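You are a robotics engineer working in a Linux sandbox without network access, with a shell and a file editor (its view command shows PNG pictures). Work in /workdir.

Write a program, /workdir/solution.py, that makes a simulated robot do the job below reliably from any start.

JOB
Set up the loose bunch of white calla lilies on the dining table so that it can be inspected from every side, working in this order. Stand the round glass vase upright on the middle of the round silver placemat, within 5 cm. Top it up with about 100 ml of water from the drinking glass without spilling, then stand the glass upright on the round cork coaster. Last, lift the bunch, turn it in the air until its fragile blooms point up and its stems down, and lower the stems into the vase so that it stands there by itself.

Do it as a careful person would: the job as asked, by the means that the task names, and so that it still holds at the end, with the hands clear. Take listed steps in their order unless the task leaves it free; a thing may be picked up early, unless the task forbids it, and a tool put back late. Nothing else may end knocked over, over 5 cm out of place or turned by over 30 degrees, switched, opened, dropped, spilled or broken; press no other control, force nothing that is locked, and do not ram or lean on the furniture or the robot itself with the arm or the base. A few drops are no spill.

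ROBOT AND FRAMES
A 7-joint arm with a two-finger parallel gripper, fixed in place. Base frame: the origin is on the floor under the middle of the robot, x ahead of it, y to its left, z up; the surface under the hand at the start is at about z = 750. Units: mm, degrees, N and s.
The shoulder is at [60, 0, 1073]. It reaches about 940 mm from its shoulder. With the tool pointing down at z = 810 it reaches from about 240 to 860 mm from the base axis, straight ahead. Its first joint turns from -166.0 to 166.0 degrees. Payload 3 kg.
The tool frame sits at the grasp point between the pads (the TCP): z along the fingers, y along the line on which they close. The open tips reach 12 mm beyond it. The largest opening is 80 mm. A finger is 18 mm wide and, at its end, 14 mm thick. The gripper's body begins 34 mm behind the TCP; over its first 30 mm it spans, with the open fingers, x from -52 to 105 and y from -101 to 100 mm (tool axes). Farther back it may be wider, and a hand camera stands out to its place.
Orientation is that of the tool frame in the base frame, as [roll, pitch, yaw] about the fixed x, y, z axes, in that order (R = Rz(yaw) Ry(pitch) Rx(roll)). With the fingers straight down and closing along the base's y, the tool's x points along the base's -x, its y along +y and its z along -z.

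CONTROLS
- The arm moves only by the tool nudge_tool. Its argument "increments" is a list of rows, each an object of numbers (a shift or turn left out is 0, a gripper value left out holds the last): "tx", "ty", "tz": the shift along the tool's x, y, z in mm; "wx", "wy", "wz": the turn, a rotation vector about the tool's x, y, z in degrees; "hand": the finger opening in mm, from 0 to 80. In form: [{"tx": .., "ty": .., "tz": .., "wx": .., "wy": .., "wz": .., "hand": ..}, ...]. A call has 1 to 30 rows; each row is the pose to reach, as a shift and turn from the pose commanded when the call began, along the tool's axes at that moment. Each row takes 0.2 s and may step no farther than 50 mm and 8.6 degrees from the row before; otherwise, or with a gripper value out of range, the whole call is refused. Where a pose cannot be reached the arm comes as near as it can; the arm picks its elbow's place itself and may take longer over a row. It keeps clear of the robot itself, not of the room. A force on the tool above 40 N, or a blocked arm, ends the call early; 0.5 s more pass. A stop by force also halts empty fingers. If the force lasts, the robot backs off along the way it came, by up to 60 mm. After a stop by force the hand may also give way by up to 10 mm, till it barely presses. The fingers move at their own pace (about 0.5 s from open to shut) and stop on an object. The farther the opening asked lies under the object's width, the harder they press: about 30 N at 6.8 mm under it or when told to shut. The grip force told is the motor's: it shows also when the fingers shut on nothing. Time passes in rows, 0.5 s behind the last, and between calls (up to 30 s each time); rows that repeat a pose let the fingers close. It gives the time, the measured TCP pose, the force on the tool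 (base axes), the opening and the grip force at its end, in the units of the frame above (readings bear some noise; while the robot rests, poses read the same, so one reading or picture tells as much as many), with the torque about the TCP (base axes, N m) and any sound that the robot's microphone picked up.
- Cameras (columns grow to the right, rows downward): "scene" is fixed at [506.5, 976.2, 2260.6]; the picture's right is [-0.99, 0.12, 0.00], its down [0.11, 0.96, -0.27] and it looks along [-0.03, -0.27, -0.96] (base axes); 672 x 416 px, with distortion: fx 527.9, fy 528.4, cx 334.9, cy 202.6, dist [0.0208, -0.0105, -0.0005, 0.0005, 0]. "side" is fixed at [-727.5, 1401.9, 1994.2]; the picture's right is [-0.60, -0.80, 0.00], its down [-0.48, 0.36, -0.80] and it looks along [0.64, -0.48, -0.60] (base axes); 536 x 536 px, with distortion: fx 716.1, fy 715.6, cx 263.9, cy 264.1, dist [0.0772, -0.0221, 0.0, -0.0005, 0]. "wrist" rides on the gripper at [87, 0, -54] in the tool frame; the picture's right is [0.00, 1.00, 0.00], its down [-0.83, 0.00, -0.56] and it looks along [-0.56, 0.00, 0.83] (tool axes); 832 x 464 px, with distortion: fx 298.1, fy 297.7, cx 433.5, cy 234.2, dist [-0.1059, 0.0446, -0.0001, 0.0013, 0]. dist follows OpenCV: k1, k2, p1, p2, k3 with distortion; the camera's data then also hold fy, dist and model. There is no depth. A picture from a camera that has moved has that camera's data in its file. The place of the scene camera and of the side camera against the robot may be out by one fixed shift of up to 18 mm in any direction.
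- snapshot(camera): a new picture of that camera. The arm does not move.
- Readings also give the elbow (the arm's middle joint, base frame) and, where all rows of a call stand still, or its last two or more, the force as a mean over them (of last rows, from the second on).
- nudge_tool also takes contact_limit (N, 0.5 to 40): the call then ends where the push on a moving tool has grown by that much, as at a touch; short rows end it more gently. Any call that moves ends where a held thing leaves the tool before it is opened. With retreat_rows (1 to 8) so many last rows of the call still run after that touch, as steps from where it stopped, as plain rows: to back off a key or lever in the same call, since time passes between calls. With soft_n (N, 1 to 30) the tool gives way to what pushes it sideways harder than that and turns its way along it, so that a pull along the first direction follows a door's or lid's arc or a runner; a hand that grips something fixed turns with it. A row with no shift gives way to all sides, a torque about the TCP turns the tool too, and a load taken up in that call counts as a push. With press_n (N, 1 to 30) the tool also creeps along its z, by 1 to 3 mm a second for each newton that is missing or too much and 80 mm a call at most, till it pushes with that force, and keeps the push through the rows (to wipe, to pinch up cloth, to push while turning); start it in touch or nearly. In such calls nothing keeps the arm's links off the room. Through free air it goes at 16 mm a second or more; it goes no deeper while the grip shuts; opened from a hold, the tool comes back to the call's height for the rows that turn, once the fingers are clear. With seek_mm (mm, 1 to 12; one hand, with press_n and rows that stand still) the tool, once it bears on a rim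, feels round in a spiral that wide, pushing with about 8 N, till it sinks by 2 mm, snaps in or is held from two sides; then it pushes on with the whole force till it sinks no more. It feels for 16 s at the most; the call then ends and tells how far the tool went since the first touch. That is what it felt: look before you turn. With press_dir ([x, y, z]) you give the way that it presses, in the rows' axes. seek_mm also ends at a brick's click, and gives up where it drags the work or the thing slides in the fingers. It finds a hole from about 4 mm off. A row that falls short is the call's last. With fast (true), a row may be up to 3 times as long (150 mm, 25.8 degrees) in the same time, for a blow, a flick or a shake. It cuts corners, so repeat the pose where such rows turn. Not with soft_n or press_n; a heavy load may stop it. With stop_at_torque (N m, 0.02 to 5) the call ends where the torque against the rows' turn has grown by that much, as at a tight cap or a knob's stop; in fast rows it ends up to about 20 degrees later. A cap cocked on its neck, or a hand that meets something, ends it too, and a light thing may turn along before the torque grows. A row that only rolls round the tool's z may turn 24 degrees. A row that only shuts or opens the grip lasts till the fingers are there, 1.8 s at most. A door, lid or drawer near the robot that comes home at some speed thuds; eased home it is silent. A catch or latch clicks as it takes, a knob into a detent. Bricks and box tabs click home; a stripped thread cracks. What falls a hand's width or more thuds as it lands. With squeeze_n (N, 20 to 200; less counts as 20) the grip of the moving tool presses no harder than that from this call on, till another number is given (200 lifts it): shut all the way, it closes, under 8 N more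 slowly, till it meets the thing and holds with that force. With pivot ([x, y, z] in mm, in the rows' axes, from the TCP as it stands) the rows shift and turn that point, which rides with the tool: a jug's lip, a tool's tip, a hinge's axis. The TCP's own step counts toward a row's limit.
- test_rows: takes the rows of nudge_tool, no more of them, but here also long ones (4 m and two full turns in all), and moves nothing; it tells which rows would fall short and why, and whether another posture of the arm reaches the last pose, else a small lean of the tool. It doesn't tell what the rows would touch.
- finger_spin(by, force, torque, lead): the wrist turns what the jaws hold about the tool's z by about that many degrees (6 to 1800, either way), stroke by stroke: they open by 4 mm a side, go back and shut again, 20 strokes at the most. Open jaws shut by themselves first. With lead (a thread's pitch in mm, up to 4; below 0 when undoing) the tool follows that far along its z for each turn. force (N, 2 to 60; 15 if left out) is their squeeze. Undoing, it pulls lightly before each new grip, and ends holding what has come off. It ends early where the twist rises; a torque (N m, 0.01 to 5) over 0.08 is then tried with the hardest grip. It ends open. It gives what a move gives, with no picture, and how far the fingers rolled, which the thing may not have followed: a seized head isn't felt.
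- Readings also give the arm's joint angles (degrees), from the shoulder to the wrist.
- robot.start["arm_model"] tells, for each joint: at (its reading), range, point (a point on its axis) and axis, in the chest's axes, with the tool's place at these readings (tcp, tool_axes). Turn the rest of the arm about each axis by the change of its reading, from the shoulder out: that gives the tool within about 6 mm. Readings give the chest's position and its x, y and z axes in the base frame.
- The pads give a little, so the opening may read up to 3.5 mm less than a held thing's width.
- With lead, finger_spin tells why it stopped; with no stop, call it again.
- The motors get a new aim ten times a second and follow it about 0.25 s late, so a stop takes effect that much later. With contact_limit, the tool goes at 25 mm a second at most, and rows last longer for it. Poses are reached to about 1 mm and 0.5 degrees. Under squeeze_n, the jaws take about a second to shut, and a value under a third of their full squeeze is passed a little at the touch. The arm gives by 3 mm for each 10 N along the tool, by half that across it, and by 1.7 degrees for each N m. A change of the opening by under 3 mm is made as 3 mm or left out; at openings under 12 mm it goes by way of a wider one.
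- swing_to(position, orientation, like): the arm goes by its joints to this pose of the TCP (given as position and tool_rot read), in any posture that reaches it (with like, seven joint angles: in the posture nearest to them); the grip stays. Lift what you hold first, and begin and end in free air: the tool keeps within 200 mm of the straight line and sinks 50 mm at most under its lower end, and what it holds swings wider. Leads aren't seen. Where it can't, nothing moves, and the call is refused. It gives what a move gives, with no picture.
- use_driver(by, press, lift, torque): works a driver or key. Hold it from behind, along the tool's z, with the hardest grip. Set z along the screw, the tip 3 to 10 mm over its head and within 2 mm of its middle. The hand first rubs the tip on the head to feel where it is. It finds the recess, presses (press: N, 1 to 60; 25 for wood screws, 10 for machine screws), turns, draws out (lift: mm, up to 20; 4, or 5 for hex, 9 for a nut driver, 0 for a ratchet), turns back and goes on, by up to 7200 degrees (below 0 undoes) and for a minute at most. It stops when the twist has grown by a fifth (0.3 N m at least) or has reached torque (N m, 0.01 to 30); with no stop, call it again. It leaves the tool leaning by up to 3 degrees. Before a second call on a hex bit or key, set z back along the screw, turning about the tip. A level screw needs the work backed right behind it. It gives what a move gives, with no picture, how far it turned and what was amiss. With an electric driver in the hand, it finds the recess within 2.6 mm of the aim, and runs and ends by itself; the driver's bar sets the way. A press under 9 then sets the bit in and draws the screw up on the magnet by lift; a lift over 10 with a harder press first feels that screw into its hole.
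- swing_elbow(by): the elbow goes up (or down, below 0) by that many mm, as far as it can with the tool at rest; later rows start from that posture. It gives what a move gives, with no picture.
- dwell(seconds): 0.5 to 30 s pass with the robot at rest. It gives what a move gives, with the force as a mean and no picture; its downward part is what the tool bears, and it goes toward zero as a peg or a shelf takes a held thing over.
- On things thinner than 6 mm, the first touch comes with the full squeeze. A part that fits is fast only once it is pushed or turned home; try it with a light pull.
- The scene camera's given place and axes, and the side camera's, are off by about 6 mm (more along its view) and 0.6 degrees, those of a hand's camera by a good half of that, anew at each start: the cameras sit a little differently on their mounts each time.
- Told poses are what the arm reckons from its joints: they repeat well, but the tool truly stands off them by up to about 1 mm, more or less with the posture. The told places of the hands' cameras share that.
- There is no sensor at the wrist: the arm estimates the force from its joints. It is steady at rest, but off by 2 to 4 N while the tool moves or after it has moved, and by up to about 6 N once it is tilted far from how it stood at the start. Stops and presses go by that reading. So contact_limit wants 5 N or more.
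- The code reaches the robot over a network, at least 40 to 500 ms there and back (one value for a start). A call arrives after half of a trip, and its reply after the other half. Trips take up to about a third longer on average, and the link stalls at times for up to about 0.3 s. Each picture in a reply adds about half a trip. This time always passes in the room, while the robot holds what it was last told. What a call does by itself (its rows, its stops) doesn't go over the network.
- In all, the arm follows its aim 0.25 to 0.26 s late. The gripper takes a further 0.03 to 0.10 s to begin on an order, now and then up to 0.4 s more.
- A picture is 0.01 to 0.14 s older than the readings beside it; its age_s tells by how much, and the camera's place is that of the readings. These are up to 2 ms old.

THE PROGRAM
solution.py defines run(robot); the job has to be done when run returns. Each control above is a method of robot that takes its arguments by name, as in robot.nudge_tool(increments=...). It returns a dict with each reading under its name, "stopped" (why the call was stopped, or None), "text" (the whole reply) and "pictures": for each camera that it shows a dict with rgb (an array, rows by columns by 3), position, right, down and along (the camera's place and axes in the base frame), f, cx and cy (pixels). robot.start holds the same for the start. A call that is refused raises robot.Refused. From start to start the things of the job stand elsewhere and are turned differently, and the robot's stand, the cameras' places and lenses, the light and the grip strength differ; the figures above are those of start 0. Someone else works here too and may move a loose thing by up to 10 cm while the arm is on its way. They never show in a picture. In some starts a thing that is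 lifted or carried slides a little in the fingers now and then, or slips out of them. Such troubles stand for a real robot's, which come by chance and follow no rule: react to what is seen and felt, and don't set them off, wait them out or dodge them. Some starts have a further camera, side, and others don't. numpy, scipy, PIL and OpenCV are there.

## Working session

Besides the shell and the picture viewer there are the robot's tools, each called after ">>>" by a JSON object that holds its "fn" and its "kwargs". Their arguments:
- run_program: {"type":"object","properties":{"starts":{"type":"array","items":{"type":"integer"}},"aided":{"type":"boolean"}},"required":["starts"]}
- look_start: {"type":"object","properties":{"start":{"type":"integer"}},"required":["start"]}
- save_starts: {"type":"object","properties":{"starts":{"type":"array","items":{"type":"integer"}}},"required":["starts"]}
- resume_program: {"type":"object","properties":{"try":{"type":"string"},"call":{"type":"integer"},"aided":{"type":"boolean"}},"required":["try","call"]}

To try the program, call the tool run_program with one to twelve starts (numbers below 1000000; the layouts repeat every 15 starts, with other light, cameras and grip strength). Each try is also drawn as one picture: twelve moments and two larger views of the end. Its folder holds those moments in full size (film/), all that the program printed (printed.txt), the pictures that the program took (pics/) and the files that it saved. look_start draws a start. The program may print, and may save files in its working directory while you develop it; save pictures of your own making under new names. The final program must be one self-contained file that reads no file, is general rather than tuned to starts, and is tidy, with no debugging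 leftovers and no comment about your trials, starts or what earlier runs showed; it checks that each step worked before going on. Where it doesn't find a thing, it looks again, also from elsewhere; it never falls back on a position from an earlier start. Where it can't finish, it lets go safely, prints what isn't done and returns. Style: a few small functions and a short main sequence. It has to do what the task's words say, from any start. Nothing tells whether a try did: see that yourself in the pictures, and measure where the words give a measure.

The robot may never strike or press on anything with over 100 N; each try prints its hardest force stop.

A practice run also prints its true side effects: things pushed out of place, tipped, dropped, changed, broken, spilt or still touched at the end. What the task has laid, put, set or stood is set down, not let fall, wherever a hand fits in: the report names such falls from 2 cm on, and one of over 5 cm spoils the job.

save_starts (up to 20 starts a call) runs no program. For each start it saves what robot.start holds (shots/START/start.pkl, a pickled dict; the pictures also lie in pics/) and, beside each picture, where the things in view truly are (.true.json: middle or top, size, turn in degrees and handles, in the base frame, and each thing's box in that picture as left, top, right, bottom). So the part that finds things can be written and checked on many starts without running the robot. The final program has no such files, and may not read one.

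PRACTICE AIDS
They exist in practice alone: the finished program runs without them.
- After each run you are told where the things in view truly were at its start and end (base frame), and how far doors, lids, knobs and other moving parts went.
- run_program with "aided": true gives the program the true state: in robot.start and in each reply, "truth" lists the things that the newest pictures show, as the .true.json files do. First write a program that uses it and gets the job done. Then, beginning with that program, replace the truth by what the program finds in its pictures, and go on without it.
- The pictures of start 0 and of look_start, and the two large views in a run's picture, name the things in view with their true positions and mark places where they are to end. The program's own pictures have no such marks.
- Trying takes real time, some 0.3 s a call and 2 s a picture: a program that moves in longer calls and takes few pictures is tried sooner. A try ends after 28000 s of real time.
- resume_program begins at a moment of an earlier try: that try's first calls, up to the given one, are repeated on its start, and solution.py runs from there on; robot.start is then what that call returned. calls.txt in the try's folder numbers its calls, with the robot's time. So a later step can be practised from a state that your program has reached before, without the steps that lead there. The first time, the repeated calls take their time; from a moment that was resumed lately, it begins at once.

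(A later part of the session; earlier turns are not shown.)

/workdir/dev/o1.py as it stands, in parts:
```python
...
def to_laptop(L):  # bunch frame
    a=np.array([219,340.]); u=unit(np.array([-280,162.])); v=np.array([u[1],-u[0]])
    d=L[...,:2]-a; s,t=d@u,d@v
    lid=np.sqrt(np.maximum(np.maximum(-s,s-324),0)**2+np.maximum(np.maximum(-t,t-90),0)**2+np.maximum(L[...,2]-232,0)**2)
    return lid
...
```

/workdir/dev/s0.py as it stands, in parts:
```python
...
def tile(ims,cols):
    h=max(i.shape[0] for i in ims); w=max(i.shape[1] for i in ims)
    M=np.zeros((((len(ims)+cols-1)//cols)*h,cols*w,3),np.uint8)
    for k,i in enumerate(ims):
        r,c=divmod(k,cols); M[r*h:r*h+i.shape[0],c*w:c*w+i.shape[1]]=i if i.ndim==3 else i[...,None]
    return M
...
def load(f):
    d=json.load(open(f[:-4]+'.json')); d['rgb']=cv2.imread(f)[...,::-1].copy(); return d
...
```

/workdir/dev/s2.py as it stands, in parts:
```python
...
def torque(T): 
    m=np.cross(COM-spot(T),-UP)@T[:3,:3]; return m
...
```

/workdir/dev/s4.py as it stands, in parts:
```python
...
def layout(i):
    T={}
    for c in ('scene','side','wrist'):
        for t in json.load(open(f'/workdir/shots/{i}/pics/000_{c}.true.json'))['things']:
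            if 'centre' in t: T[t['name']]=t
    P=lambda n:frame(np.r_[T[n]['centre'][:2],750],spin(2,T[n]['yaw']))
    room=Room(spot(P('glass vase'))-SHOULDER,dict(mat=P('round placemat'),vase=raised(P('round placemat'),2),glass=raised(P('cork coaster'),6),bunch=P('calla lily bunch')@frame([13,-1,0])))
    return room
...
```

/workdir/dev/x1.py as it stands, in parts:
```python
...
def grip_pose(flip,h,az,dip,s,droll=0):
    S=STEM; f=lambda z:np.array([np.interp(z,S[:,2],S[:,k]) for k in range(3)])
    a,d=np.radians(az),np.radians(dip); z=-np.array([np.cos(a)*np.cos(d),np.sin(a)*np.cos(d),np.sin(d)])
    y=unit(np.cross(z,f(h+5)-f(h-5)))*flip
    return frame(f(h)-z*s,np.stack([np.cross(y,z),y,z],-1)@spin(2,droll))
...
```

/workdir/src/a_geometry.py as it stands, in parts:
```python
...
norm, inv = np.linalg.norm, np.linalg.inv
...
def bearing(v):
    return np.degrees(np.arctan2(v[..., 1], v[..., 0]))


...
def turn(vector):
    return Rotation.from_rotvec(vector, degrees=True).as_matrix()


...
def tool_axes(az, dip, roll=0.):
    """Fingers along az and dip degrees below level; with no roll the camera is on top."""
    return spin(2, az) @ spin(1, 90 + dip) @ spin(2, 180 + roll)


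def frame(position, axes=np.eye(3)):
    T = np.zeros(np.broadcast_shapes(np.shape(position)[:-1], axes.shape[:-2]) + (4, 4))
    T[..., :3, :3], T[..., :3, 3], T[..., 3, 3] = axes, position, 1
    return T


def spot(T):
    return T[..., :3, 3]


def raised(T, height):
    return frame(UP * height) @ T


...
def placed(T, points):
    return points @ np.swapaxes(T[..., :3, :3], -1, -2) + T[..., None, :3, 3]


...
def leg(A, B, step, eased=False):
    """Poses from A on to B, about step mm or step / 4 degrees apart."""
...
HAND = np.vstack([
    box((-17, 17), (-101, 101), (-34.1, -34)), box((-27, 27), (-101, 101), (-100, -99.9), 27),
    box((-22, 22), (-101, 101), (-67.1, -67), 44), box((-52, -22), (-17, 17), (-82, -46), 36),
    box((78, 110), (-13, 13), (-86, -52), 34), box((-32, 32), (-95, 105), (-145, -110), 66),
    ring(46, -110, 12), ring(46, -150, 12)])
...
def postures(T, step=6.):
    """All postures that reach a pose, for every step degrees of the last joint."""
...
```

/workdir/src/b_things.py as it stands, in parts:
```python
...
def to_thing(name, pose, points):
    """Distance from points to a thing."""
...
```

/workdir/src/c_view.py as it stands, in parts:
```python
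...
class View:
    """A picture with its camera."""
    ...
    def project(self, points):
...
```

View /workdir/dev/m.png

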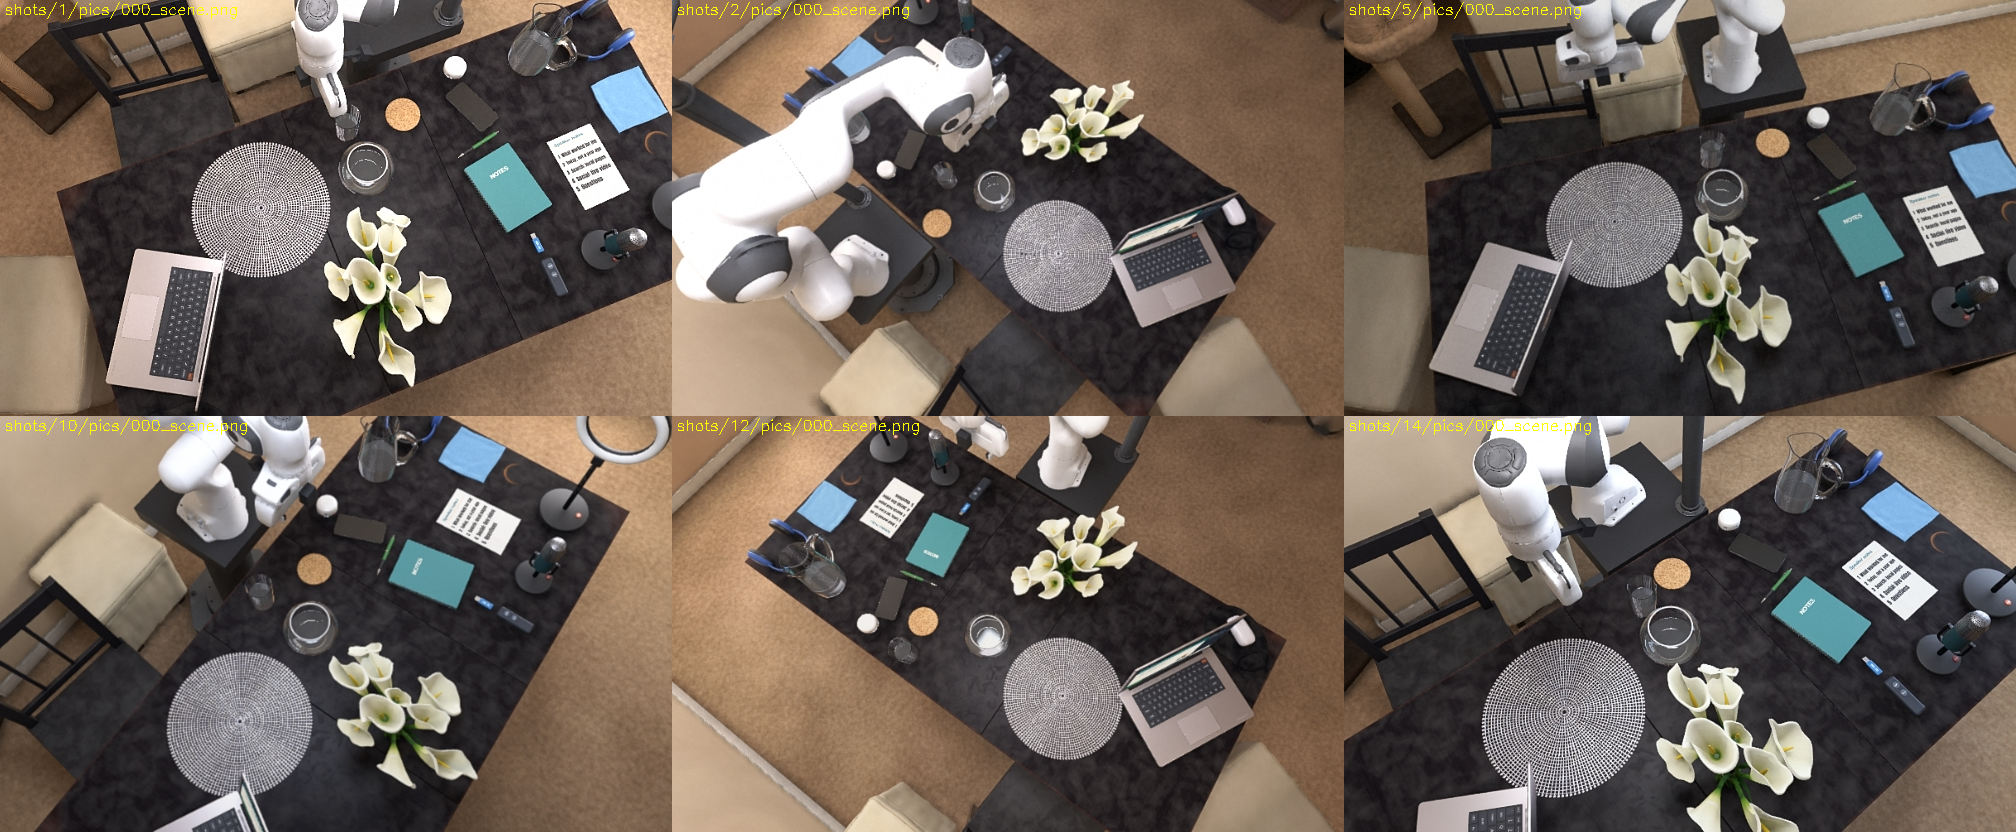

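```bash
cd /workdir; python3 - <<'EOF'
s2=open('dev/s2.py').read().split("if __name__")[0]
s4=open('dev/s4.py').read().split("\nif __name__")[0].split('\n',2)[2]
open('dev/base.py','w').write('import sys,time,json\n'+s2+s4+'\n')
t=open('dev/o1.py').read().split('\n'); t[1]="exec(open('/workdir/dev/base.py').read())"; open('dev/o1.py','w').write('\n'.join(t))
EOF
export OMP_NUM_THREADS=1 OPENBLAS_NUM_THREADS=1
(time python3 dev/o1.py 0,14 "[(0,0),(28,70)]" "[('C',1,17,-16)]") > /tmp/a.txt 2>&1 &
(time python3 dev/o1.py 1,5 "[(0,0),(28,70)]" "[('C',1,17,-16)]") > /tmp/b.txt 2>&1; wait; cat /tmp/a.txt /tmp/b.txt
```

```text
0 (0, 0) C 1 17 -1.4 [124.  16. -16.   6.] hb -1(-1) hv 13 fb 4 ab 84 av 4 at 7 lim 10 E 0.0 q [ 67.  79. -22.  54. 148.  79.  67.] [[24, 10, -8, -3, -4, -7], [66, 12, -9, 0, -6, -12], [115, -8, -12, 0, -13, -13], [190, -9, 21, 0, -17, -24]]
0 (0, 0) C 1 17 -2.6 [122.  17. -15.   4.] hb -2(-2) hv 14 fb 2 ab 72 av 5 at 6 lim 5 E 0.0 q [-146.  -90. -128.   48.   78.   52.   58.] [[12, 9, -1, 0, -1, -5], [33, 14, -2, -2, -4, -9], [51, 29, -1, 3, -21, -10], [111, 59, 18, 11, -33, 1]]
0 (28, 70) C 1 17 2.4 [124.  19. -15.   6.] hb 2(2) hv 26 fb 4 ab 86 av 15 at 11 lim 14 E 0.0 q [ 65.  81. -21.  50. 145.  79.  67.] [[24, 13, 0, 1, -4, -5], [49, 23, -3, 0, -9, -13], [83, 22, -7, 2, -13, -12], [169, 22, 37, 0, -19, -27]]
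0 (28, 70) C 1 17 2.3 [124.  19. -14.   6.] hb 2(2) hv 26 fb 4 ab 69 av 14 at 11 lim 6 E 0.0 q [-146.  -89. -130.   47.   77.   54.   59.] [[20, 10, 0, 0, -2, -3], [37, 18, 4, 5, -7, -8], [51, 34, 16, 16, -21, -4], [94, 65, 37, 18, -21, 6]]
14 (0, 0) C 1 17 -1.9 [124.  16. -15.   5.] hb -2(-2) hv 12 fb 4 ab 84 av 4 at 9 lim 9 E 0.0 q [ 37.  72.  41.  78. 111.  56.  34.] [[27, 8, -4, 0, -3, -6], [58, 23, -2, -1, -11, -11], [108, 21, 2, 3, -24, -19], [181, 27, 35, -1, -27, -23]]
14 (0, 0) C 1 17 -1.7 [123.  16. -16.   5.] hb -1(-1) hv 14 fb 3 ab 79 av 4 at 6 lim 4 E 0.0 q [ 113.   93.  -65.   83. -160.   86.   84.] [[28, 10, -2, -3, -3, -7], [58, 17, 6, -3, -4, -11], [87, 13, 13, -5, -2, -12], [149, 3, 67, -2, 12, -24]]
14 (28, 70) C 1 17 2.5 [124.  19. -15.   6.] hb 2(2) hv 26 fb 4 ab 86 av 14 at 11 lim 23 E 0.0 q [ 38.  72.  39.  77. 108.  57.  36.] [[24, 11, -1, 1, -4, -4], [54, 21, 2, 2, -7, -10], [78, 23, 6, 4, -10, -10], [138, 17, 47, 5, -11, -18]]
14 (28, 70) C 1 17 2.0 [124.  18. -14.   6.] hb 2(2) hv 24 fb 4 ab 85 av 15 at 12 lim 3 E 0.0 q [ 113.   96.  -68.   83. -160.   86.   86.] [[24, 12, 0, 1, -2, -4], [54, 27, 4, 6, -4, -15], [95, 25, 30, 7, 0, -16], [171, 14, 91, 8, 16, -14]]

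real	0m52.948s
user	0m50.582s
sys	0m2.120s
5 (0, 0) C 1 17 -1.4 [124.  16. -15.   7.] hb -1(-1) hv 12 fb 4 ab 84 av 4 at 7 lim 10 E 0.0 q [-14.  60. -22.  91. 149.  91.  55.] [[25, 11, -4, -3, -3, -7], [69, 13, -5, -2, -6, -11], [116, -10, -7, 0, -11, -11], [190, -16, 34, -2, -15, -20]]
5 (0, 0) C 1 17 -1.8 [124.  16. -15.   6.] hb -1(-1) hv 14 fb 3 ab 84 av 4 at 7 lim 2 E 0.0 q [-80.  94.  72.  87.  73.  35.  36.] [[17, 11, -3, 1, -2, -7], [51, 18, 1, 1, -13, -10], [81, 27, 11, 5, -25, -8], [137, 27, 63, 7, -33, -10]]
5 (28, 70) C 1 17 2.4 [124.  19. -15.   6.] hb 2(2) hv 25 fb 4 ab 81 av 16 at 11 lim 13 E 0.0 q [-15.  61. -22.  90. 146.  92.  54.] [[25, 13, 0, 1, -4, -5], [47, 24, -1, 1, -8, -12], [80, 22, -3, 3, -12, -12], [162, 24, 42, 1, -18, -24]]
5 (28, 70) C 1 17 2.4 [124.  19. -15.   6.] hb 2(2) hv 22 fb 4 ab 86 av 16 at 11 lim 6 E 0.0 q [-79.  92.  70.  86.  70.  36.  39.] [[22, 11, -2, 0, -3, -4], [36, 17, -8, -1, -7, -7], [80, 17, -6, 6, -15, -10], [145, 19, 36, 9, -21, -13]]

real	0m27.443s
user	0m26.043s
sys	0m1.183s
```

```bash
cd /workdir; export OMP_NUM_THREADS=1 OPENBLAS_NUM_THREADS=1
(time python3 dev/o1.py 1 "[(0,0),(28,70)]" "[('C',1,13,-16),('C',1,9,-16)]") > /tmp/a.txt 2>&1 &
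(time python3 dev/o1.py 12 "[(0,0)]" "[('C',1,17,-16),('D',-1,120,-9),('D',1,120,-12),('D',-1,100,-12),('D',1,95,-16)]") > /tmp/b.txt 2>&1; wait; cat /tmp/a.txt /tmp/b.txt; python3 - <<'EOF'
exec(open('/workdir/dev/base.py').read())
room=layout(1);B=room['bunch']
for az in (5,9,11,13,15,17,19):
  for dip in (-19,-16,-13,-10):
    Q=postures(B@grip_pose('C',1,123,az,dip,6),2); print(az,dip,len(Q),Q[np.argmax(Q[:,3])].round() if len(Q) else '')
EOF
```

```text
1 (0, 0) C 1 13 -1.3 [124.  16. -15.   6.] hb -1(-1) hv 15 fb 4 ab 84 av 4 at 7 lim 13 E 0.0 q [ 65.  85. -10.  38. 141.  66.  65.] [[27, 11, -7, -3, -4, -8], [72, 14, -9, 1, -7, -12], [113, -13, -12, 2, -11, -10], [188, -14, 36, -1, -16, -20]]
1 (0, 0) C 1 13 -2.1 [124.  16. -15.   5.] hb -2(-2) hv 16 fb 2 ab 71 av 5 at 9 lim 4 E 0.0 q [-135.  -95. -124.   35.   76.   48.   60.] [[13, 10, -1, 2, 0, -6], [39, 20, -1, 2, -3, -12], [46, 39, 2, 8, -19, -12], [114, 58, 26, 13, -30, 0]]
1 (0, 0) C 1 9 -1.5 [124.  15. -16.   7.] hb -2(-2) hv 13 fb 4 ab 87 av 5 at 7 lim 12 E 0.0 q [ 55.  86.  16.  36. 117.  60.  61.] [[26, 12, -3, 0, -3, -8], [54, 23, -5, 0, -6, -15], [97, 4, -8, 5, -8, -15], [185, -2, 36, 7, -16, -27]]
1 (0, 0) C 1 9 -3.3 [126.  14. -16.   7.] hb -3(-3) hv 12 fb 4 ab 74 av 8 at 7 lim 0 E 0.0 q [  87.   99.  -67.   45. -164.   71.   83.] [[26, 9, 0, -1, 0, -4], [56, 6, 5, -1, 0, -5], [125, -3, 17, 5, -1, -16], [190, 0, 58, 3, 10, -22]]
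1 (28, 70) C 1 13 2.2 [124.  19. -15.   6.] hb 2(2) hv 20 fb 4 ab 86 av 15 at 11 lim 6 E 0.3 q [ 67.  93. -21.  26. 147.  66.  71.] [[21, 9, -4, 0, -4, -3], [54, 13, -8, 0, -11, -6], [121, 14, -6, -1, -25, -11], [188, 17, 36, -6, -24, -15]]
1 (28, 70) C 1 13 1.7 [124.  18. -14.   6.] hb 1(1) hv 26 fb 4 ab 71 av 14 at 15 lim 3 E 0.0 q [-133.  -96. -126.   30.   72.   50.   65.] [[15, 8, 0, -2, -2, -1], [41, 15, 6, 1, -8, -6], [59, 27, 13, 7, -24, -1], [112, 28, 35, 13, -22, 5]]
1 (28, 70) C 1 9 2.2 [124.  18. -14.   6.] hb 2(2) hv 26 fb 4 ab 84 av 14 at 12 lim 7 E 0.8 q [ 60.  92.   6.  25. 120.  61.  68.] [[20, 10, 4, -1, -1, -3], [58, 18, 6, -1, -5, -9], [86, 17, 9, -1, -10, -8], [145, -7, 46, 1, -10, -8]]
1 (28, 70) C 1 9 -3.0 [125.  14. -15.   7.] hb -3(-3) hv 19 fb 4 ab 74 av 22 at 9 lim 0 E 1.1 q [  86.   99.  -68.   44. -164.   71.   83.] [[28, 9, 3, 3, 1, -2], [55, 15, 16, 4, 2, -8], [85, 11, 25, 12, 3, -9], [173, 10, 82, 15, 18, -6]]

real	0m52.644s
user	0m49.566s
sys	0m2.597s
12 (0, 0) D -1 120 1.8 [124. 127.  -7.   3.] hb 2(2) hv 8 fb 2 ab 43 av 141 at 47 lim 4 E 0.0 q [  56.   42.   12.  117.  -69.  113. -205.] [[-19, 30, 5, 4, -1, -1], [-37, 58, 10, 10, 0, -1], [-37, 68, 10, 11, -8, -2], [-59, 97, 27, 14, -20, -4]]
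12 (0, 0) D -1 120 1.9 [124. 127.  -7.   3.] hb 2(2) hv 7 fb 2 ab 55 av 125 at 25 lim 5 E 0.0 q [133.  82. -63. 123. -12.  69. 114.] [[-25, 37, 6, 4, 1, -2], [-37, 65, 9, 3, 3, -2], [-37, 83, 15, 0, 5, -1], [-37, 148, 45, -4, 4, 0]]
12 (0, 0) D 1 120 -0.1 [125. 101. -16.   7.] hb -1(-1) hv 42 fb 3 ab 79 av 33 at 5 lim 25 E 0.0 q [105.  74. -49.  98. -22. 107. -43.] [[-7, 25, 0, 4, 2, -1], [-30, 50, 0, 8, 5, -3], [-29, 50, -4, 9, 5, -3], [-32, 108, 38, 11, 4, -4]]
12 (0, 0) D -1 100 5.7 [123.  88.  -3.   5.] hb 6(6) hv 13 fb 5 ab 22 av 43 at 63 lim 22 E 0.0 q [  51.   54.    8.   88.  -41.  128. -184.] [[-2, 37, 4, 3, -1, 0], [-21, 58, 4, 12, 0, -1], [-11, 62, 4, 21, -1, 3], [-13, 109, 41, 29, -11, 4]]
12 (0, 0) D -1 100 2.6 [122.  97.  -1.   6.] hb 2(2) hv 14 fb 4 ab 55 av 26 at 12 lim 3 E 0.0 q [120.  96. -72. 100.  12. 100. 116.] [[-10, 38, 2, 2, 5, 1], [-14, 65, 8, 4, 7, 5], [-9, 84, 7, 5, 8, 8], [-22, 132, 50, 5, 9, 8]]
12 (0, 0) D 1 95 2.0 [124.  83. -15.   6.] hb 1(1) hv 31 fb 4 ab 60 av 32 at 10 lim 23 E 0.0 q [ 91.  75. -45.  83. -17. 124. -34.] [[-4, 32, 10, 3, 0, -1], [-3, 64, 22, 6, 1, 3], [-2, 63, 25, 5, 3, 11], [3, 96, 52, 13, 12, 17]]

real	0m39.276s
user	0m37.194s
sys	0m1.886s
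5 -19 16 [  89.   94.  -57.   49. -163.   68.   77.]
5 -16 17 [  92.   95.  -62.   52. -162.   66.   81.]
5 -13 19 [ 77.  78. -25.  54. 163.  64.  67.]
5 -10 23 [  95.   96.  -68.   55. -163.   62.   89.]
9 -19 12 [ 74.  84. -24.  45. 163.  69.  65.]
9 -16 14 [ 75.  82. -27.  48. 163.  68.  67.]
9 -13 16 [ 77.  81. -28.  51. 162.  66.  69.]
9 -10 18 [ 80.  81. -34.  53. 164.  65.  73.]
11 -19 10 [  86.   99.  -64.   42. -161.   70.   79.]
11 -16 12 [ 74.  83. -25.  46. 160.  69.  67.]
11 -13 18 [ 78.  83. -33.  49. 163.  68.  71.]
11 -10 18 [ 79.  81. -33.  51. 161.  66.  73.]
13 -19 11 [ 72.  88. -27.  38. 161.  70.  67.]
13 -16 13 [ 74.  86. -30.  43. 162.  70.  69.]
13 -13 13 [ 76.  84. -32.  46. 161.  69.  71.]
13 -10 18 [ 80.  84. -38.  49. 164.  68.  75.]
15 -19 4 [ 71.  92. -30.  32. 163.  69.  69.]
15 -16 7 [ 72.  87. -28.  39. 158.  69.  69.]
15 -13 14 [ 77.  87. -37.  44. 164.  70.  73.]
15 -10 17 [ 78.  85. -38.  47. 162.  69.  75.]
17 -19 0 
17 -16 5 [ 72.  91. -32.  33. 160.  69.  71.]
17 -13 12 [ 75.  88. -36.  40. 161.  70.  73.]
17 -10 15 [ 77.  86. -37.  43. 160.  69.  75.]
19 -19 0 
19 -16 0 
19 -13 5 [ 71.  91. -33.  33. 156.  69.  73.]
19 -10 12 [ 77.  90. -43.  39. 164.  70.  77.]
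```

```bash
cd /workdir; cat > dev/l1.py <<'EOF'
exec(open('/workdir/dev/base.py').read())
from scipy.optimize import least_squares
obs={'near':{1:(224,254),2:(446,235),5:(226,241),12:(450,264),10:(242,359),14:(186,349),0:(237,210)},'far':{1:(197,408),2:(568,188),5:(178,392),12:(573,200),0:(172,345)},
'b1':{1:(137,249),2:(473,326),5:(145,242),12:(489,349),0:(155,193)},'b2':{1:(107,381),2:(563,291),5:(86,364),12:(581,298),0:(103,303)},'hinge':{2:(440,256),12:(446,271)}}
for k,o in obs.items():
    V={i:(View(load(f'shots/{i}/pics/000_scene.png')),layout(i)['bunch']) for i in o}
    f=lambda p:np.concatenate([V[i][0].project(placed(V[i][1],p[None]))[0]-o[i] for i in o]+([[p[2]-10]] if k=='hinge' else []))
    r=least_squares(f,[200,400,100.]); print(k,r.x.round(),r.fun.round())
print(spot(inv(layout(0)['bunch'])@layout(0)['mat']))
ims=[]
for i in (0,1,2,3,4,5,6,7,8,9,10,11,12,13,14):
    p=load(f'shots/{i}/pics/000_scene.png'); v=View(p); B=layout(i)['bunch']; print(i,spot(inv(B)@v.pose).round(), os.path.exists(f'shots/{i}/pics/000_side.png'))
    c=v.project(placed(B,np.array([[200,400,100.]])))[0].astype(int); im=cv2.copyMakeBorder(p['rgb'],120,120,120,120,0)[c[1]+20:c[1]+220,c[0]+20:c[0]+220]
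    ims.append(cv2.resize((255*(im/255.)**.7).astype(np.uint8),None,fx=1.8,fy=1.8,interpolation=cv2.INTER_CUBIC))
cv2.imwrite('dev/m.png',tile(ims,5)[...,::-1])
EOF
python3 dev/l1.py
```

```text
near [225. 322. 186.] [ 3.  0.  1. 11. -1.  0.  7. -1.  2.  0.  5. -6. -1.  2.]
far [-94. 472. 256.] [ 6.  6. -3.  5. -8. -6.  0. -4.  2.  1.]
b1 [346. 558.  47.] [ 0.  4. -2.  3. -5. -3.  1. -2.  5.  0.]
b2 [ 54. 723.  37.] [ 2.  3. -1.  1. -1. -2.  1.  0.  1. -1.]
hinge [217. 350.  10.] [-2. -0.  2.  0. -0.]
[345. 218.   0.]
0 [-147.  108. 1511.] True
1 [ -62.  157. 1542.] True
2 [ 527.  143. 1151.] True
3 [-246.  256. 1513.] True
4 [ 360.  137. 1196.] True
5 [-321.  178. 1470.] True
6 [-103. -141. 1127.] True
7 [  28.  463. 1491.] True
8 [ 206.  144. 1215.] True
9 [  22.  104. 1242.] True
10 [ -27.  321. 1524.] True
11 [ -73.  108. 1188.] True
12 [ 506.  103. 1184.] True
13 [-250.  342. 1473.] True
14 [ -90.  219. 1162.] True
```

View /workdir/dev/m.png

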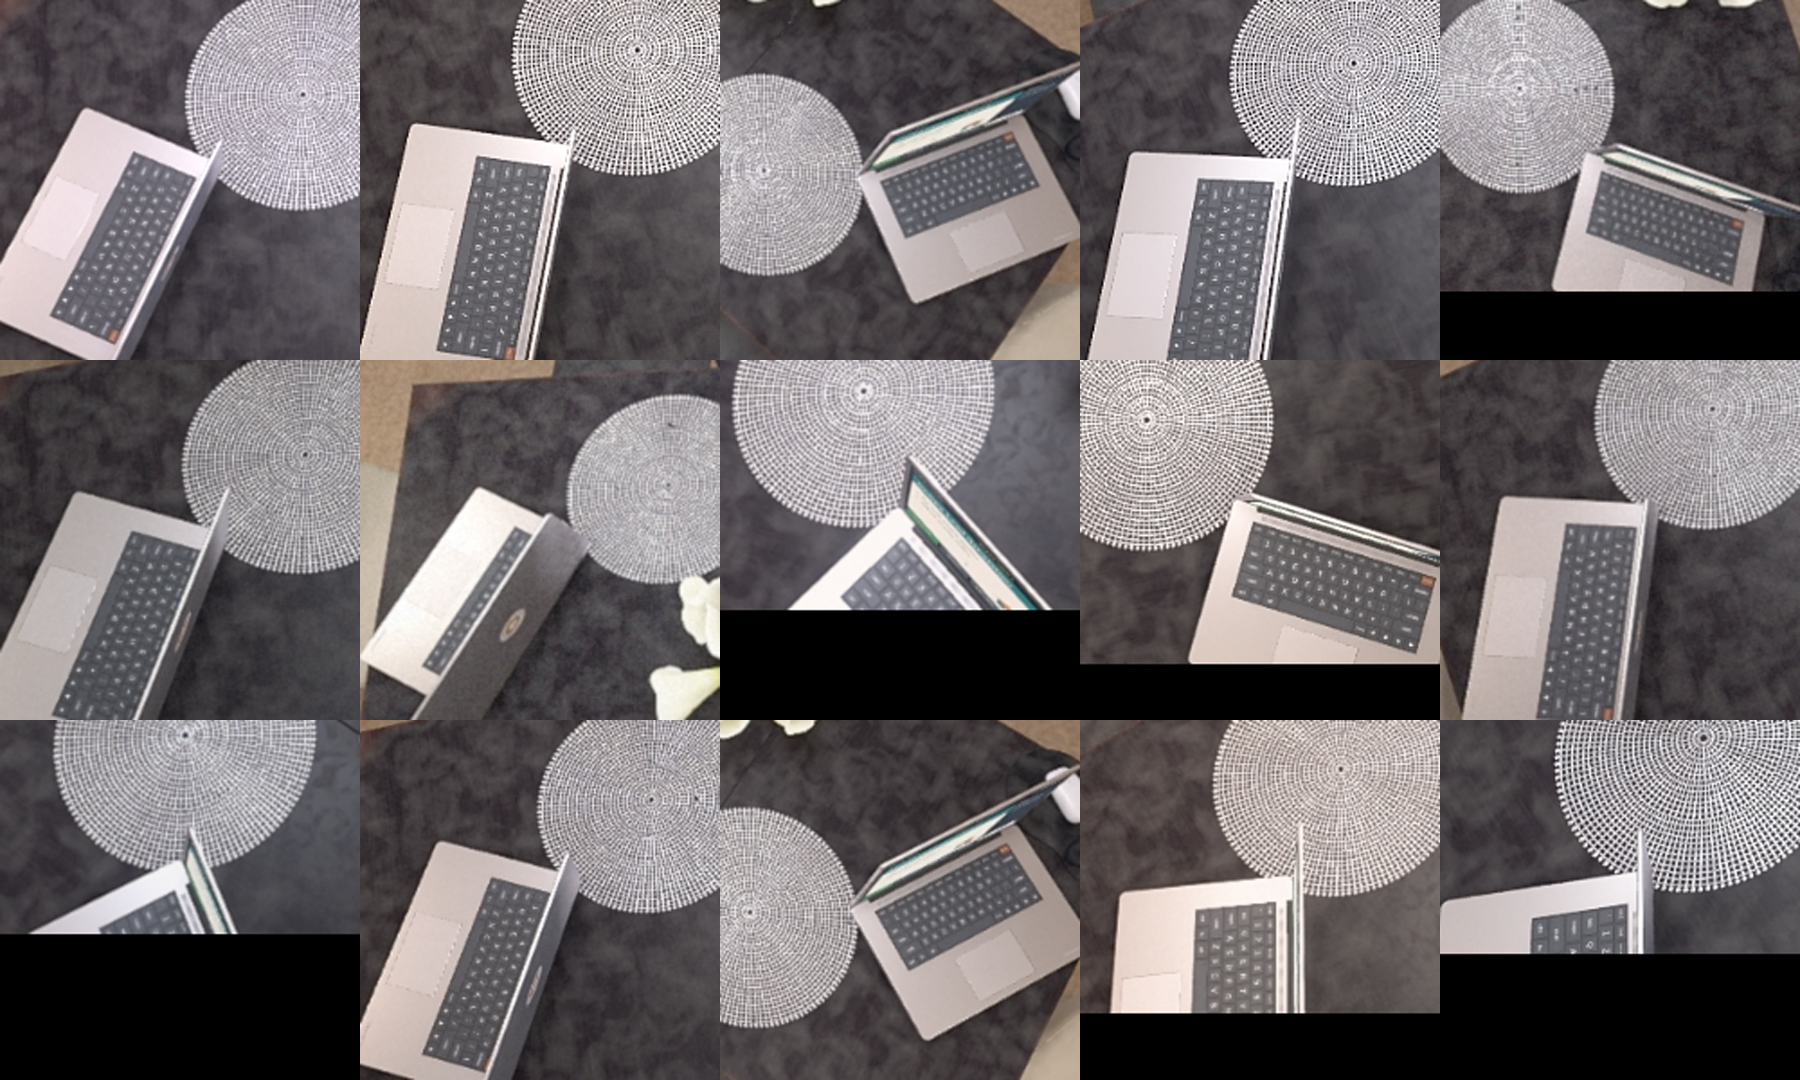

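```bash
cd /workdir; export OMP_NUM_THREADS=1 OPENBLAS_NUM_THREADS=1
sed -i 's/a=np.array(\[219,340.\]); u=unit(np.array(\[-280,162.\]))/a=np.array([192,305.]); u=unit(np.array([-286,167.]))/; s/L\[...,2\]-232/L[...,2]-240/' dev/o1.py
(time python3 dev/o1.py 0,1,14,5 "[(25,32),(25,55)]" "[('C',1,14,-15)]") > /tmp/a.txt 2>&1 &
(time python3 dev/o1.py 12 "[(28,213)]" "[('D',-1,125,-7),('D',-1,92,-3),('D',1,85,-15),('D',-1,108,-5)]"; python3 dev/o1.py 0,5 "[(25,32)]" "[('C',-1,20,-4),('C',-1,45,-4),('C',1,-5,-15)]") > /tmp/b.txt 2>&1; wait; cat /tmp/a.txt /tmp/b.txt
```

```text
0 (25, 32) C 1 14 2.0 [124.  19. -14.   6.] hb 2(2) hv 22 fb 4 ab 86 av 15 at 11 lim 14 E 0.0 q [ 67.  81. -24.  50. 147.  79.  68.] [[23, 12, -5, -2, -5, -6], [58, 19, -6, 0, -7, -12], [98, 11, -10, -2, -11, -11], [182, 4, 45, -6, -13, -22]]
0 (25, 32) C 1 14 1.6 [124.  18. -14.   6.] hb 2(2) hv 26 fb 4 ab 84 av 12 at 12 lim 3 E 0.0 q [30. 96. 67. 49. 58. 47. 62.] [[15, 9, 3, 1, -1, -4], [47, 21, 3, -3, -5, -11], [84, 26, 9, -7, -14, -14], [141, 24, 61, -6, -18, -14]]
0 (25, 55) C 1 14 2.3 [124.  19. -15.   6.] hb 2(2) hv 25 fb 4 ab 84 av 14 at 10 lim 11 E 0.0 q [ 67.  82. -25.  50. 148.  80.  68.] [[24, 12, -2, 1, -4, -5], [48, 24, -6, 3, -8, -14], [83, 19, -10, 4, -14, -12], [161, 17, 26, 2, -19, -27]]
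0 (25, 55) C 1 14 1.9 [124.  18. -14.   6.] hb 2(2) hv 20 fb 4 ab 84 av 15 at 12 lim 3 E 0.0 q [29. 96. 67. 49. 57. 47. 62.] [[22, 10, -5, 0, -3, -4], [42, 15, -6, 1, -6, -8], [101, 9, -7, 8, -12, -15], [175, 11, 33, 13, -19, -17]]
1 (25, 32) C 1 14 2.0 [123.  18. -14.   6.] hb 2(2) hv 23 fb 4 ab 86 av 15 at 11 lim 7 E 0.2 q [ 66.  92. -19.  28. 145.  66.  70.] [[22, 9, -7, 1, -3, -5], [49, 19, -12, -2, -8, -12], [94, 19, -8, -1, -18, -14], [153, 26, 35, -11, -16, -26]]
1 (25, 55) C 1 14 2.1 [123.  19. -14.   6.] hb 2(2) hv 21 fb 4 ab 86 av 15 at 11 lim 7 E 0.2 q [ 66.  92. -18.  27. 143.  65.  70.] [[23, 11, -2, -1, -4, -5], [58, 16, -1, -3, -9, -10], [107, 16, -6, -2, -16, -12], [199, -6, 24, 6, -11, -27]]
14 (25, 32) C 1 14 1.9 [124.  19. -15.   6.] hb 2(2) hv 26 fb 4 ab 86 av 12 at 11 lim 24 E 0.0 q [ 34.  75.  46.  77. 103.  53.  34.] [[19, 9, -1, 0, -3, -4], [44, 24, -3, -1, -8, -13], [76, 34, 7, -4, -16, -15], [142, 22, 55, -3, -15, -17]]
14 (25, 32) C 1 14 1.8 [124.  18. -14.   6.] hb 2(2) hv 22 fb 4 ab 84 av 13 at 12 lim 4 E 0.0 q [ -67.  -95.  113.   83. -160.   87.   86.] [[22, 11, 0, 1, -1, -6], [53, 29, 2, 1, -4, -17], [98, 27, 29, 10, 0, -18], [165, 11, 80, 9, 15, -17]]
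14 (25, 55) C 1 14 2.2 [123.  19. -14.   6.] hb 2(2) hv 26 fb 4 ab 86 av 15 at 11 lim 15 E 0.0 q [ 34.  75.  46.  77. 103.  53.  34.] [[22, 11, 2, 0, -3, -5], [55, 27, 3, -1, -11, -13], [94, 33, 17, -7, -12, -17], [147, 20, 56, -8, -24, -20]]
14 (25, 55) C 1 14 1.9 [123.  19. -14.   6.] hb 2(2) hv 21 fb 4 ab 85 av 13 at 11 lim 3 E 0.0 q [ -67.  -96.  112.   83. -160.   87.   86.] [[19, 11, 5, 0, 0, -4], [46, 20, 5, 3, -2, -11], [75, 25, 13, 6, -2, -16], [142, 14, 51, 3, 11, -10]]
5 (25, 32) C 1 14 2.1 [123.  18. -14.   6.] hb 2(2) hv 23 fb 4 ab 84 av 13 at 12 lim 27 E 0.0 q [ 115.  -70. -137.   85.  100.   58.   37.] [[24, 12, -4, 0, -4, -6], [48, 18, -14, -1, -10, -12], [87, 17, -15, 1, -18, -13], [148, 10, 24, 7, -24, -16]]
5 (25, 32) C 1 14 1.7 [124.  18. -14.   6.] hb 2(2) hv 21 fb 4 ab 78 av 13 at 12 lim 3 E 0.0 q [  20.   96.  -67.   91. -161.   97.   89.] [[28, 10, 2, -1, -1, -5], [62, 15, 3, -2, -3, -11], [99, 4, 20, 6, -1, -12], [170, -4, 62, 9, 13, -9]]
5 (25, 55) C 1 14 2.4 [124.  19. -14.   6.] hb 2(2) hv 25 fb 4 ab 86 av 15 at 11 lim 26 E 0.0 q [ 116.  -70. -138.   85.  101.   59.   37.] [[23, 11, -2, 0, -3, -5], [48, 16, -2, -1, -5, -9], [73, 20, 1, -2, -12, -10], [132, 8, 29, -5, -19, -7]]
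5 (25, 55) C 1 14 2.0 [123.  18. -14.   6.] hb 2(2) hv 25 fb 4 ab 78 av 15 at 11 lim 3 E 0.0 q [  20.   96.  -67.   91. -161.   97.   89.] [[28, 14, 5, 1, -1, -6], [60, 18, 7, 1, -2, -11], [95, 7, 19, 5, 1, -10], [156, 4, 72, 3, 14, -17]]

real	1m29.833s
user	1m25.318s
sys	0m3.780s
12 (28, 213) D -1 125 1.7 [124. 127.  -7.   3.] hb 2(2) hv 7 fb 2 ab 46 av 129 at 45 lim 3 E 0.0 q [  58.   42.    9.  116.  -68.  112. -206.] [[-19, 31, 6, 4, -1, 0], [-35, 53, 11, 9, -5, 0], [-36, 56, 14, 14, -16, -1], [-73, 86, 42, 16, -21, 0]]
12 (28, 213) D -1 125 1.9 [124. 127.  -7.   3.] hb 2(2) hv 7 fb 2 ab 55 av 107 at 23 lim 6 E 0.0 q [133.  83. -63. 123. -10.  69. 113.] [[-26, 39, 6, 5, 1, -2], [-39, 62, 11, 5, 2, -1], [-41, 81, 19, 3, 3, -2], [-59, 129, 48, -2, 3, -1]]
12 (28, 213) D -1 92 5.6 [123.  88.  -3.   5.] hb 6(6) hv 13 fb 5 ab 59 av 24 at 63 lim 10 E 0.0 q [  79.   57.  -26.   91.  -26.  116. -199.] [[-3, 31, 6, 2, -4, 3], [-3, 57, 0, 12, -8, 10], [-6, 74, 0, 22, -16, 18], [-9, 110, 11, 19, -18, 25]]
12 (28, 213) D -1 92 2.4 [121.  96.  -1.   6.] hb 2(2) hv 14 fb 4 ab 55 av 26 at 12 lim 3 E 0.0 q [120.  96. -72. 100.  12. 101. 116.] [[-6, 27, 0, 2, 4, 1], [-10, 55, 3, 7, 8, 2], [-12, 60, 9, 7, 10, 10], [-14, 117, 46, 8, 15, 20]]
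12 (28, 213) D 1 85 3.6 [123.  75. -14.   6.] hb 3(3) hv 26 fb 5 ab 35 av 15 at 12 lim 23 E 0.0 q [ 85.  76. -42.  76. -14. 131. -29.] [[0, 21, 1, 3, 2, 5], [-7, 41, 13, 3, 3, 22], [-9, 58, 15, 8, 3, 34], [-37, 101, 59, 14, 3, 37]]
12 (28, 213) D -1 108 5.6 [123.  88.  -3.   5.] hb 6(6) hv 13 fb 5 ab 37 av 23 at 62 lim 15 E 0.0 q [  61.   53.   -4.   89.  -36.  123. -189.] [[-4, 32, 7, 2, -1, 2], [-5, 49, 12, 3, -8, 9], [-22, 57, 12, 5, -7, 17], [-38, 91, 36, 6, -14, 18]]
12 (28, 213) D -1 108 2.5 [121. 100.  -2.   6.] hb 2(2) hv 11 fb 4 ab 54 av 26 at 12 lim 3 E 0.0 q [-59. -94. 110. 102.   9.  97. 116.] [[-11, 35, 2, 3, 4, 0], [-11, 58, 11, 2, 6, 0], [-11, 65, 11, 2, 11, 5], [-27, 89, 33, 4, 11, 6]]

real	0m45.553s
user	0m43.401s
sys	0m1.798s
0 (25, 32) C -1 20 2.4 [124.  26.  -2.   6.] hb 2(2) hv 15 fb 3 ab 46 av 10 at 65 lim 19 E 0.0 q [  60.   80.  -15.   44.  121.   73. -108.] [[22, 10, -1, 2, -9, -5], [55, 19, -1, 5, -18, -6], [86, 20, 0, 9, -22, -5], [153, 20, 41, 10, -25, -11]]
0 (25, 32) C -1 20 1.7 [124.  26.  -2.   6.] hb 1(1) hv 16 fb 3 ab 49 av 11 at 66 lim 6 E 0.0 q [-147.  -90. -123.   46.   50.   48. -106.] [[11, 7, 2, 2, -2, -4], [26, 14, -1, 2, -10, -5], [59, 25, 0, 4, -20, 0], [103, 55, 5, 4, -26, 10]]
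0 (25, 32) C 1 -5 -4.7 [117.   4. -15.   2.] hb -6(-6) hv 6 fb -1 ab 65 av 10 at 6 lim 12 E 0.0 q [32. 87. 55. 57. 96. 43. 46.] [[32, 26, -8, 5, -2, 6], [67, 33, -9, 8, -6, 0], [95, 13, -12, 13, -14, -1], [177, 10, 18, 16, -18, -5]]
0 (25, 32) C 1 -5 -5.5 [124.   2. -14.   5.] hb -6(-6) hv 11 fb -3 ab 34 av 24 at 5 lim 2 E 0.0 q [ -85.  -93.  115.   66. -162.   72.   88.] [[33, 24, -7, 4, 1, 3], [59, 22, 0, 9, 1, -2], [115, 9, 2, 13, -2, -8], [193, 12, 54, 16, 11, -15]]
5 (25, 32) C -1 20 2.4 [124.  26.  -3.   6.] hb 2(2) hv 15 fb 3 ab 55 av 9 at 64 lim 43 E 0.0 q [ -39.   56.    7.   85.  111.   70. -130.] [[22, 10, -3, 4, -9, -5], [52, 25, -4, 7, -16, -8], [85, 24, -1, 12, -24, -8], [146, 26, 41, 10, -25, -12]]
5 (25, 32) C -1 20 2.3 [124.  26.  -3.   6.] hb 2(2) hv 15 fb 3 ab 53 av 10 at 64 lim 9 E 0.0 q [ 101.  -90. -108.   87.   48.   28. -122.] [[23, 10, -2, 3, -10, -5], [56, 15, 13, 5, -14, -4], [102, 18, 13, 4, -21, -5], [168, 36, 57, 10, -11, -6]]
5 (25, 32) C -1 45 1.8 [124.  44.  -7.   6.] hb 2(2) hv 7 fb 5 ab 56 av 16 at 43 lim 17 E 0.0 q [  -8.   80.  -48.   69.  147.  110. -122.] [[21, 23, 1, 5, -4, 2], [46, 36, 2, 11, -12, 3], [65, 37, 1, 17, -13, 6], [88, 40, 41, 29, -13, -3]]
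5 (25, 32) C -1 45 1.6 [124.  43.  -7.   6.] hb 1(1) hv 7 fb 5 ab 59 av 16 at 44 lim 13 E 0.0 q [ -70.   86.   60.   70.   44.   58. -126.] [[20, 23, 2, 4, -4, 3], [43, 44, 2, 11, -9, 3], [64, 41, 14, 12, -18, 1], [121, 53, 67, 14, -19, 2]]
5 (25, 32) C 1 -5 -4.7 [124.   4. -12.   1.] hb -6(-6) hv 16 fb -3 ab 36 av 14 at 12 lim 4 E 0.0 q [-153.  -91.  114.   96. -158.   81.   93.] [[38, 24, -6, 5, 2, 3], [62, 27, 7, 5, 0, 1], [111, 25, 17, 11, 1, -1], [194, -3, 48, 17, 10, -9]]
5 (25, 32) C 1 -5 -5.0 [124.   3. -13.   3.] hb -6(-6) hv 12 fb -3 ab 71 av 9 at 20 lim 20 E 0.0 q [ 106.  -79. -121.   90.  112.   44.   22.] [[35, 23, -15, 1, -4, 6], [74, 26, -12, 7, -10, 5], [97, 31, 1, 3, -22, 5], [170, 17, 30, 3, -23, 4]]
```

```bash
cd /workdir; export OMP_NUM_THREADS=1 OPENBLAS_NUM_THREADS=1; cat > dev/o2.py <<'EOF'
exec(open('/workdir/dev/base.py').read())
WC=[[22,10,-5,0,-4,-5],[50,19,-8,-1,-8,-12],[94,18,-8,-1,-16,-13],[160,15,38,-4,-18,-20]]
for name,flip,h,az,dip,s,way in [('C',1,123,18,-14,5.5,WC),('C',1,123,15,-14,5.5,WC),('C',1,123,12,-14,5.5,WC),
 ('C',-1,123,26,-2.5,5.5,[[22,10,-1,3,-9,-5],[54,21,-2,6,-17,-7],[86,22,0,10,-23,-6],[150,22,41,10,-25,-11]]),
 ('C',-1,123,44,-6,5.5,[[21,23,1,5,-4,2],[46,36,2,11,-12,3],[65,37,1,17,-13,6],[88,40,41,29,-13,-3]]),
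 ('D',-1,123,88,-3,5,[[-3,31,6,2,-3,2],[-5,53,8,6,-8,9],[-16,64,8,12,-10,17],[-26,98,30,12,-15,20]]),
 ('D',1,123,76,-14,5.5,[[0,21,1,3,2,5],[-7,41,13,3,3,22],[-9,58,15,8,3,34],[-37,101,59,14,3,37]]),
 ('D',-1,123,127,-6,3,[[-22,35,6,4,0,-1],[-37,58,11,7,-2,0],[-39,70,16,8,-7,-1],[-66,108,45,7,-9,0]])]:
    G=grip_pose(name,flip,h,az,dip,s); R=tool_axes(az+180,dip).T@G[:3,:3]; roll=bearing(R[:,0])
    W=[frame(spot(G)+w[:3],turn(w[3:])@G[:3,:3]) for w in np.array([[0]*6]+way)]; W.append(raised(W[-1],200))
    print(name,[az,dip,round(roll)],spot(G).round(1).tolist(),'tq',torque(G).round(),[round(sdf(placed(leg(A,B,5),DH)).min()) for A,B in zip(W,W[1:])],round(sdf(placed(G,DH)).min()),'model',[round(to_thing('bunch',np.eye(4),placed(leg(A,B,5),HAND)).min()) for A,B in zip(W,W[1:])])
EOF
python3 dev/o2.py
```

```text
C [18, -14, 21] [47.1, 39.7, 121.7] tq [-15. -46. -10.] [1, 8, 14, 21, 37] 1 model [3, 9, 15, 22, 39]
C [15, -14, 23] [47.2, 39.4, 121.7] tq [-15. -45. -12.] [-3, 4, 10, 17, 34] -4 model [0, 7, 11, 18, 36]
C [12, -14, 25] [47.3, 39.2, 121.7] tq [-16. -44. -14.] [-7, 1, 7, 13, 31] -8 model [0, 3, 7, 14, 33]
C [26, -2.5, -163] [47.0, 40.5, 122.8] tq [14. 47. -4.] [2, 11, 20, 24, 30] 1 model [4, 12, 22, 24, 31]
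C [44, -6, -179] [46.0, 41.9, 122.4] tq [ 2. 48.  9.] [1, 9, 15, 22, 19] 0 model [6, 11, 15, 22, 22]
D [88, -3, -165] [-15.6, 51.7, 122.7] tq [  8.  35. -22.] [6, 17, 24, 28, 26] 6 model [7, 17, 24, 27, 27]
D [76, -14, 19] [-14.5, 51.9, 121.7] tq [ -4. -32. -27.] [4, 10, 18, 20, 24] 2 model [4, 12, 19, 21, 26]
D [127, -6, 171] [-17.5, 49.1, 122.7] tq [-6. 40.  2.] [2, 12, 22, 30, 30] 1 model [3, 12, 22, 31, 32]
```

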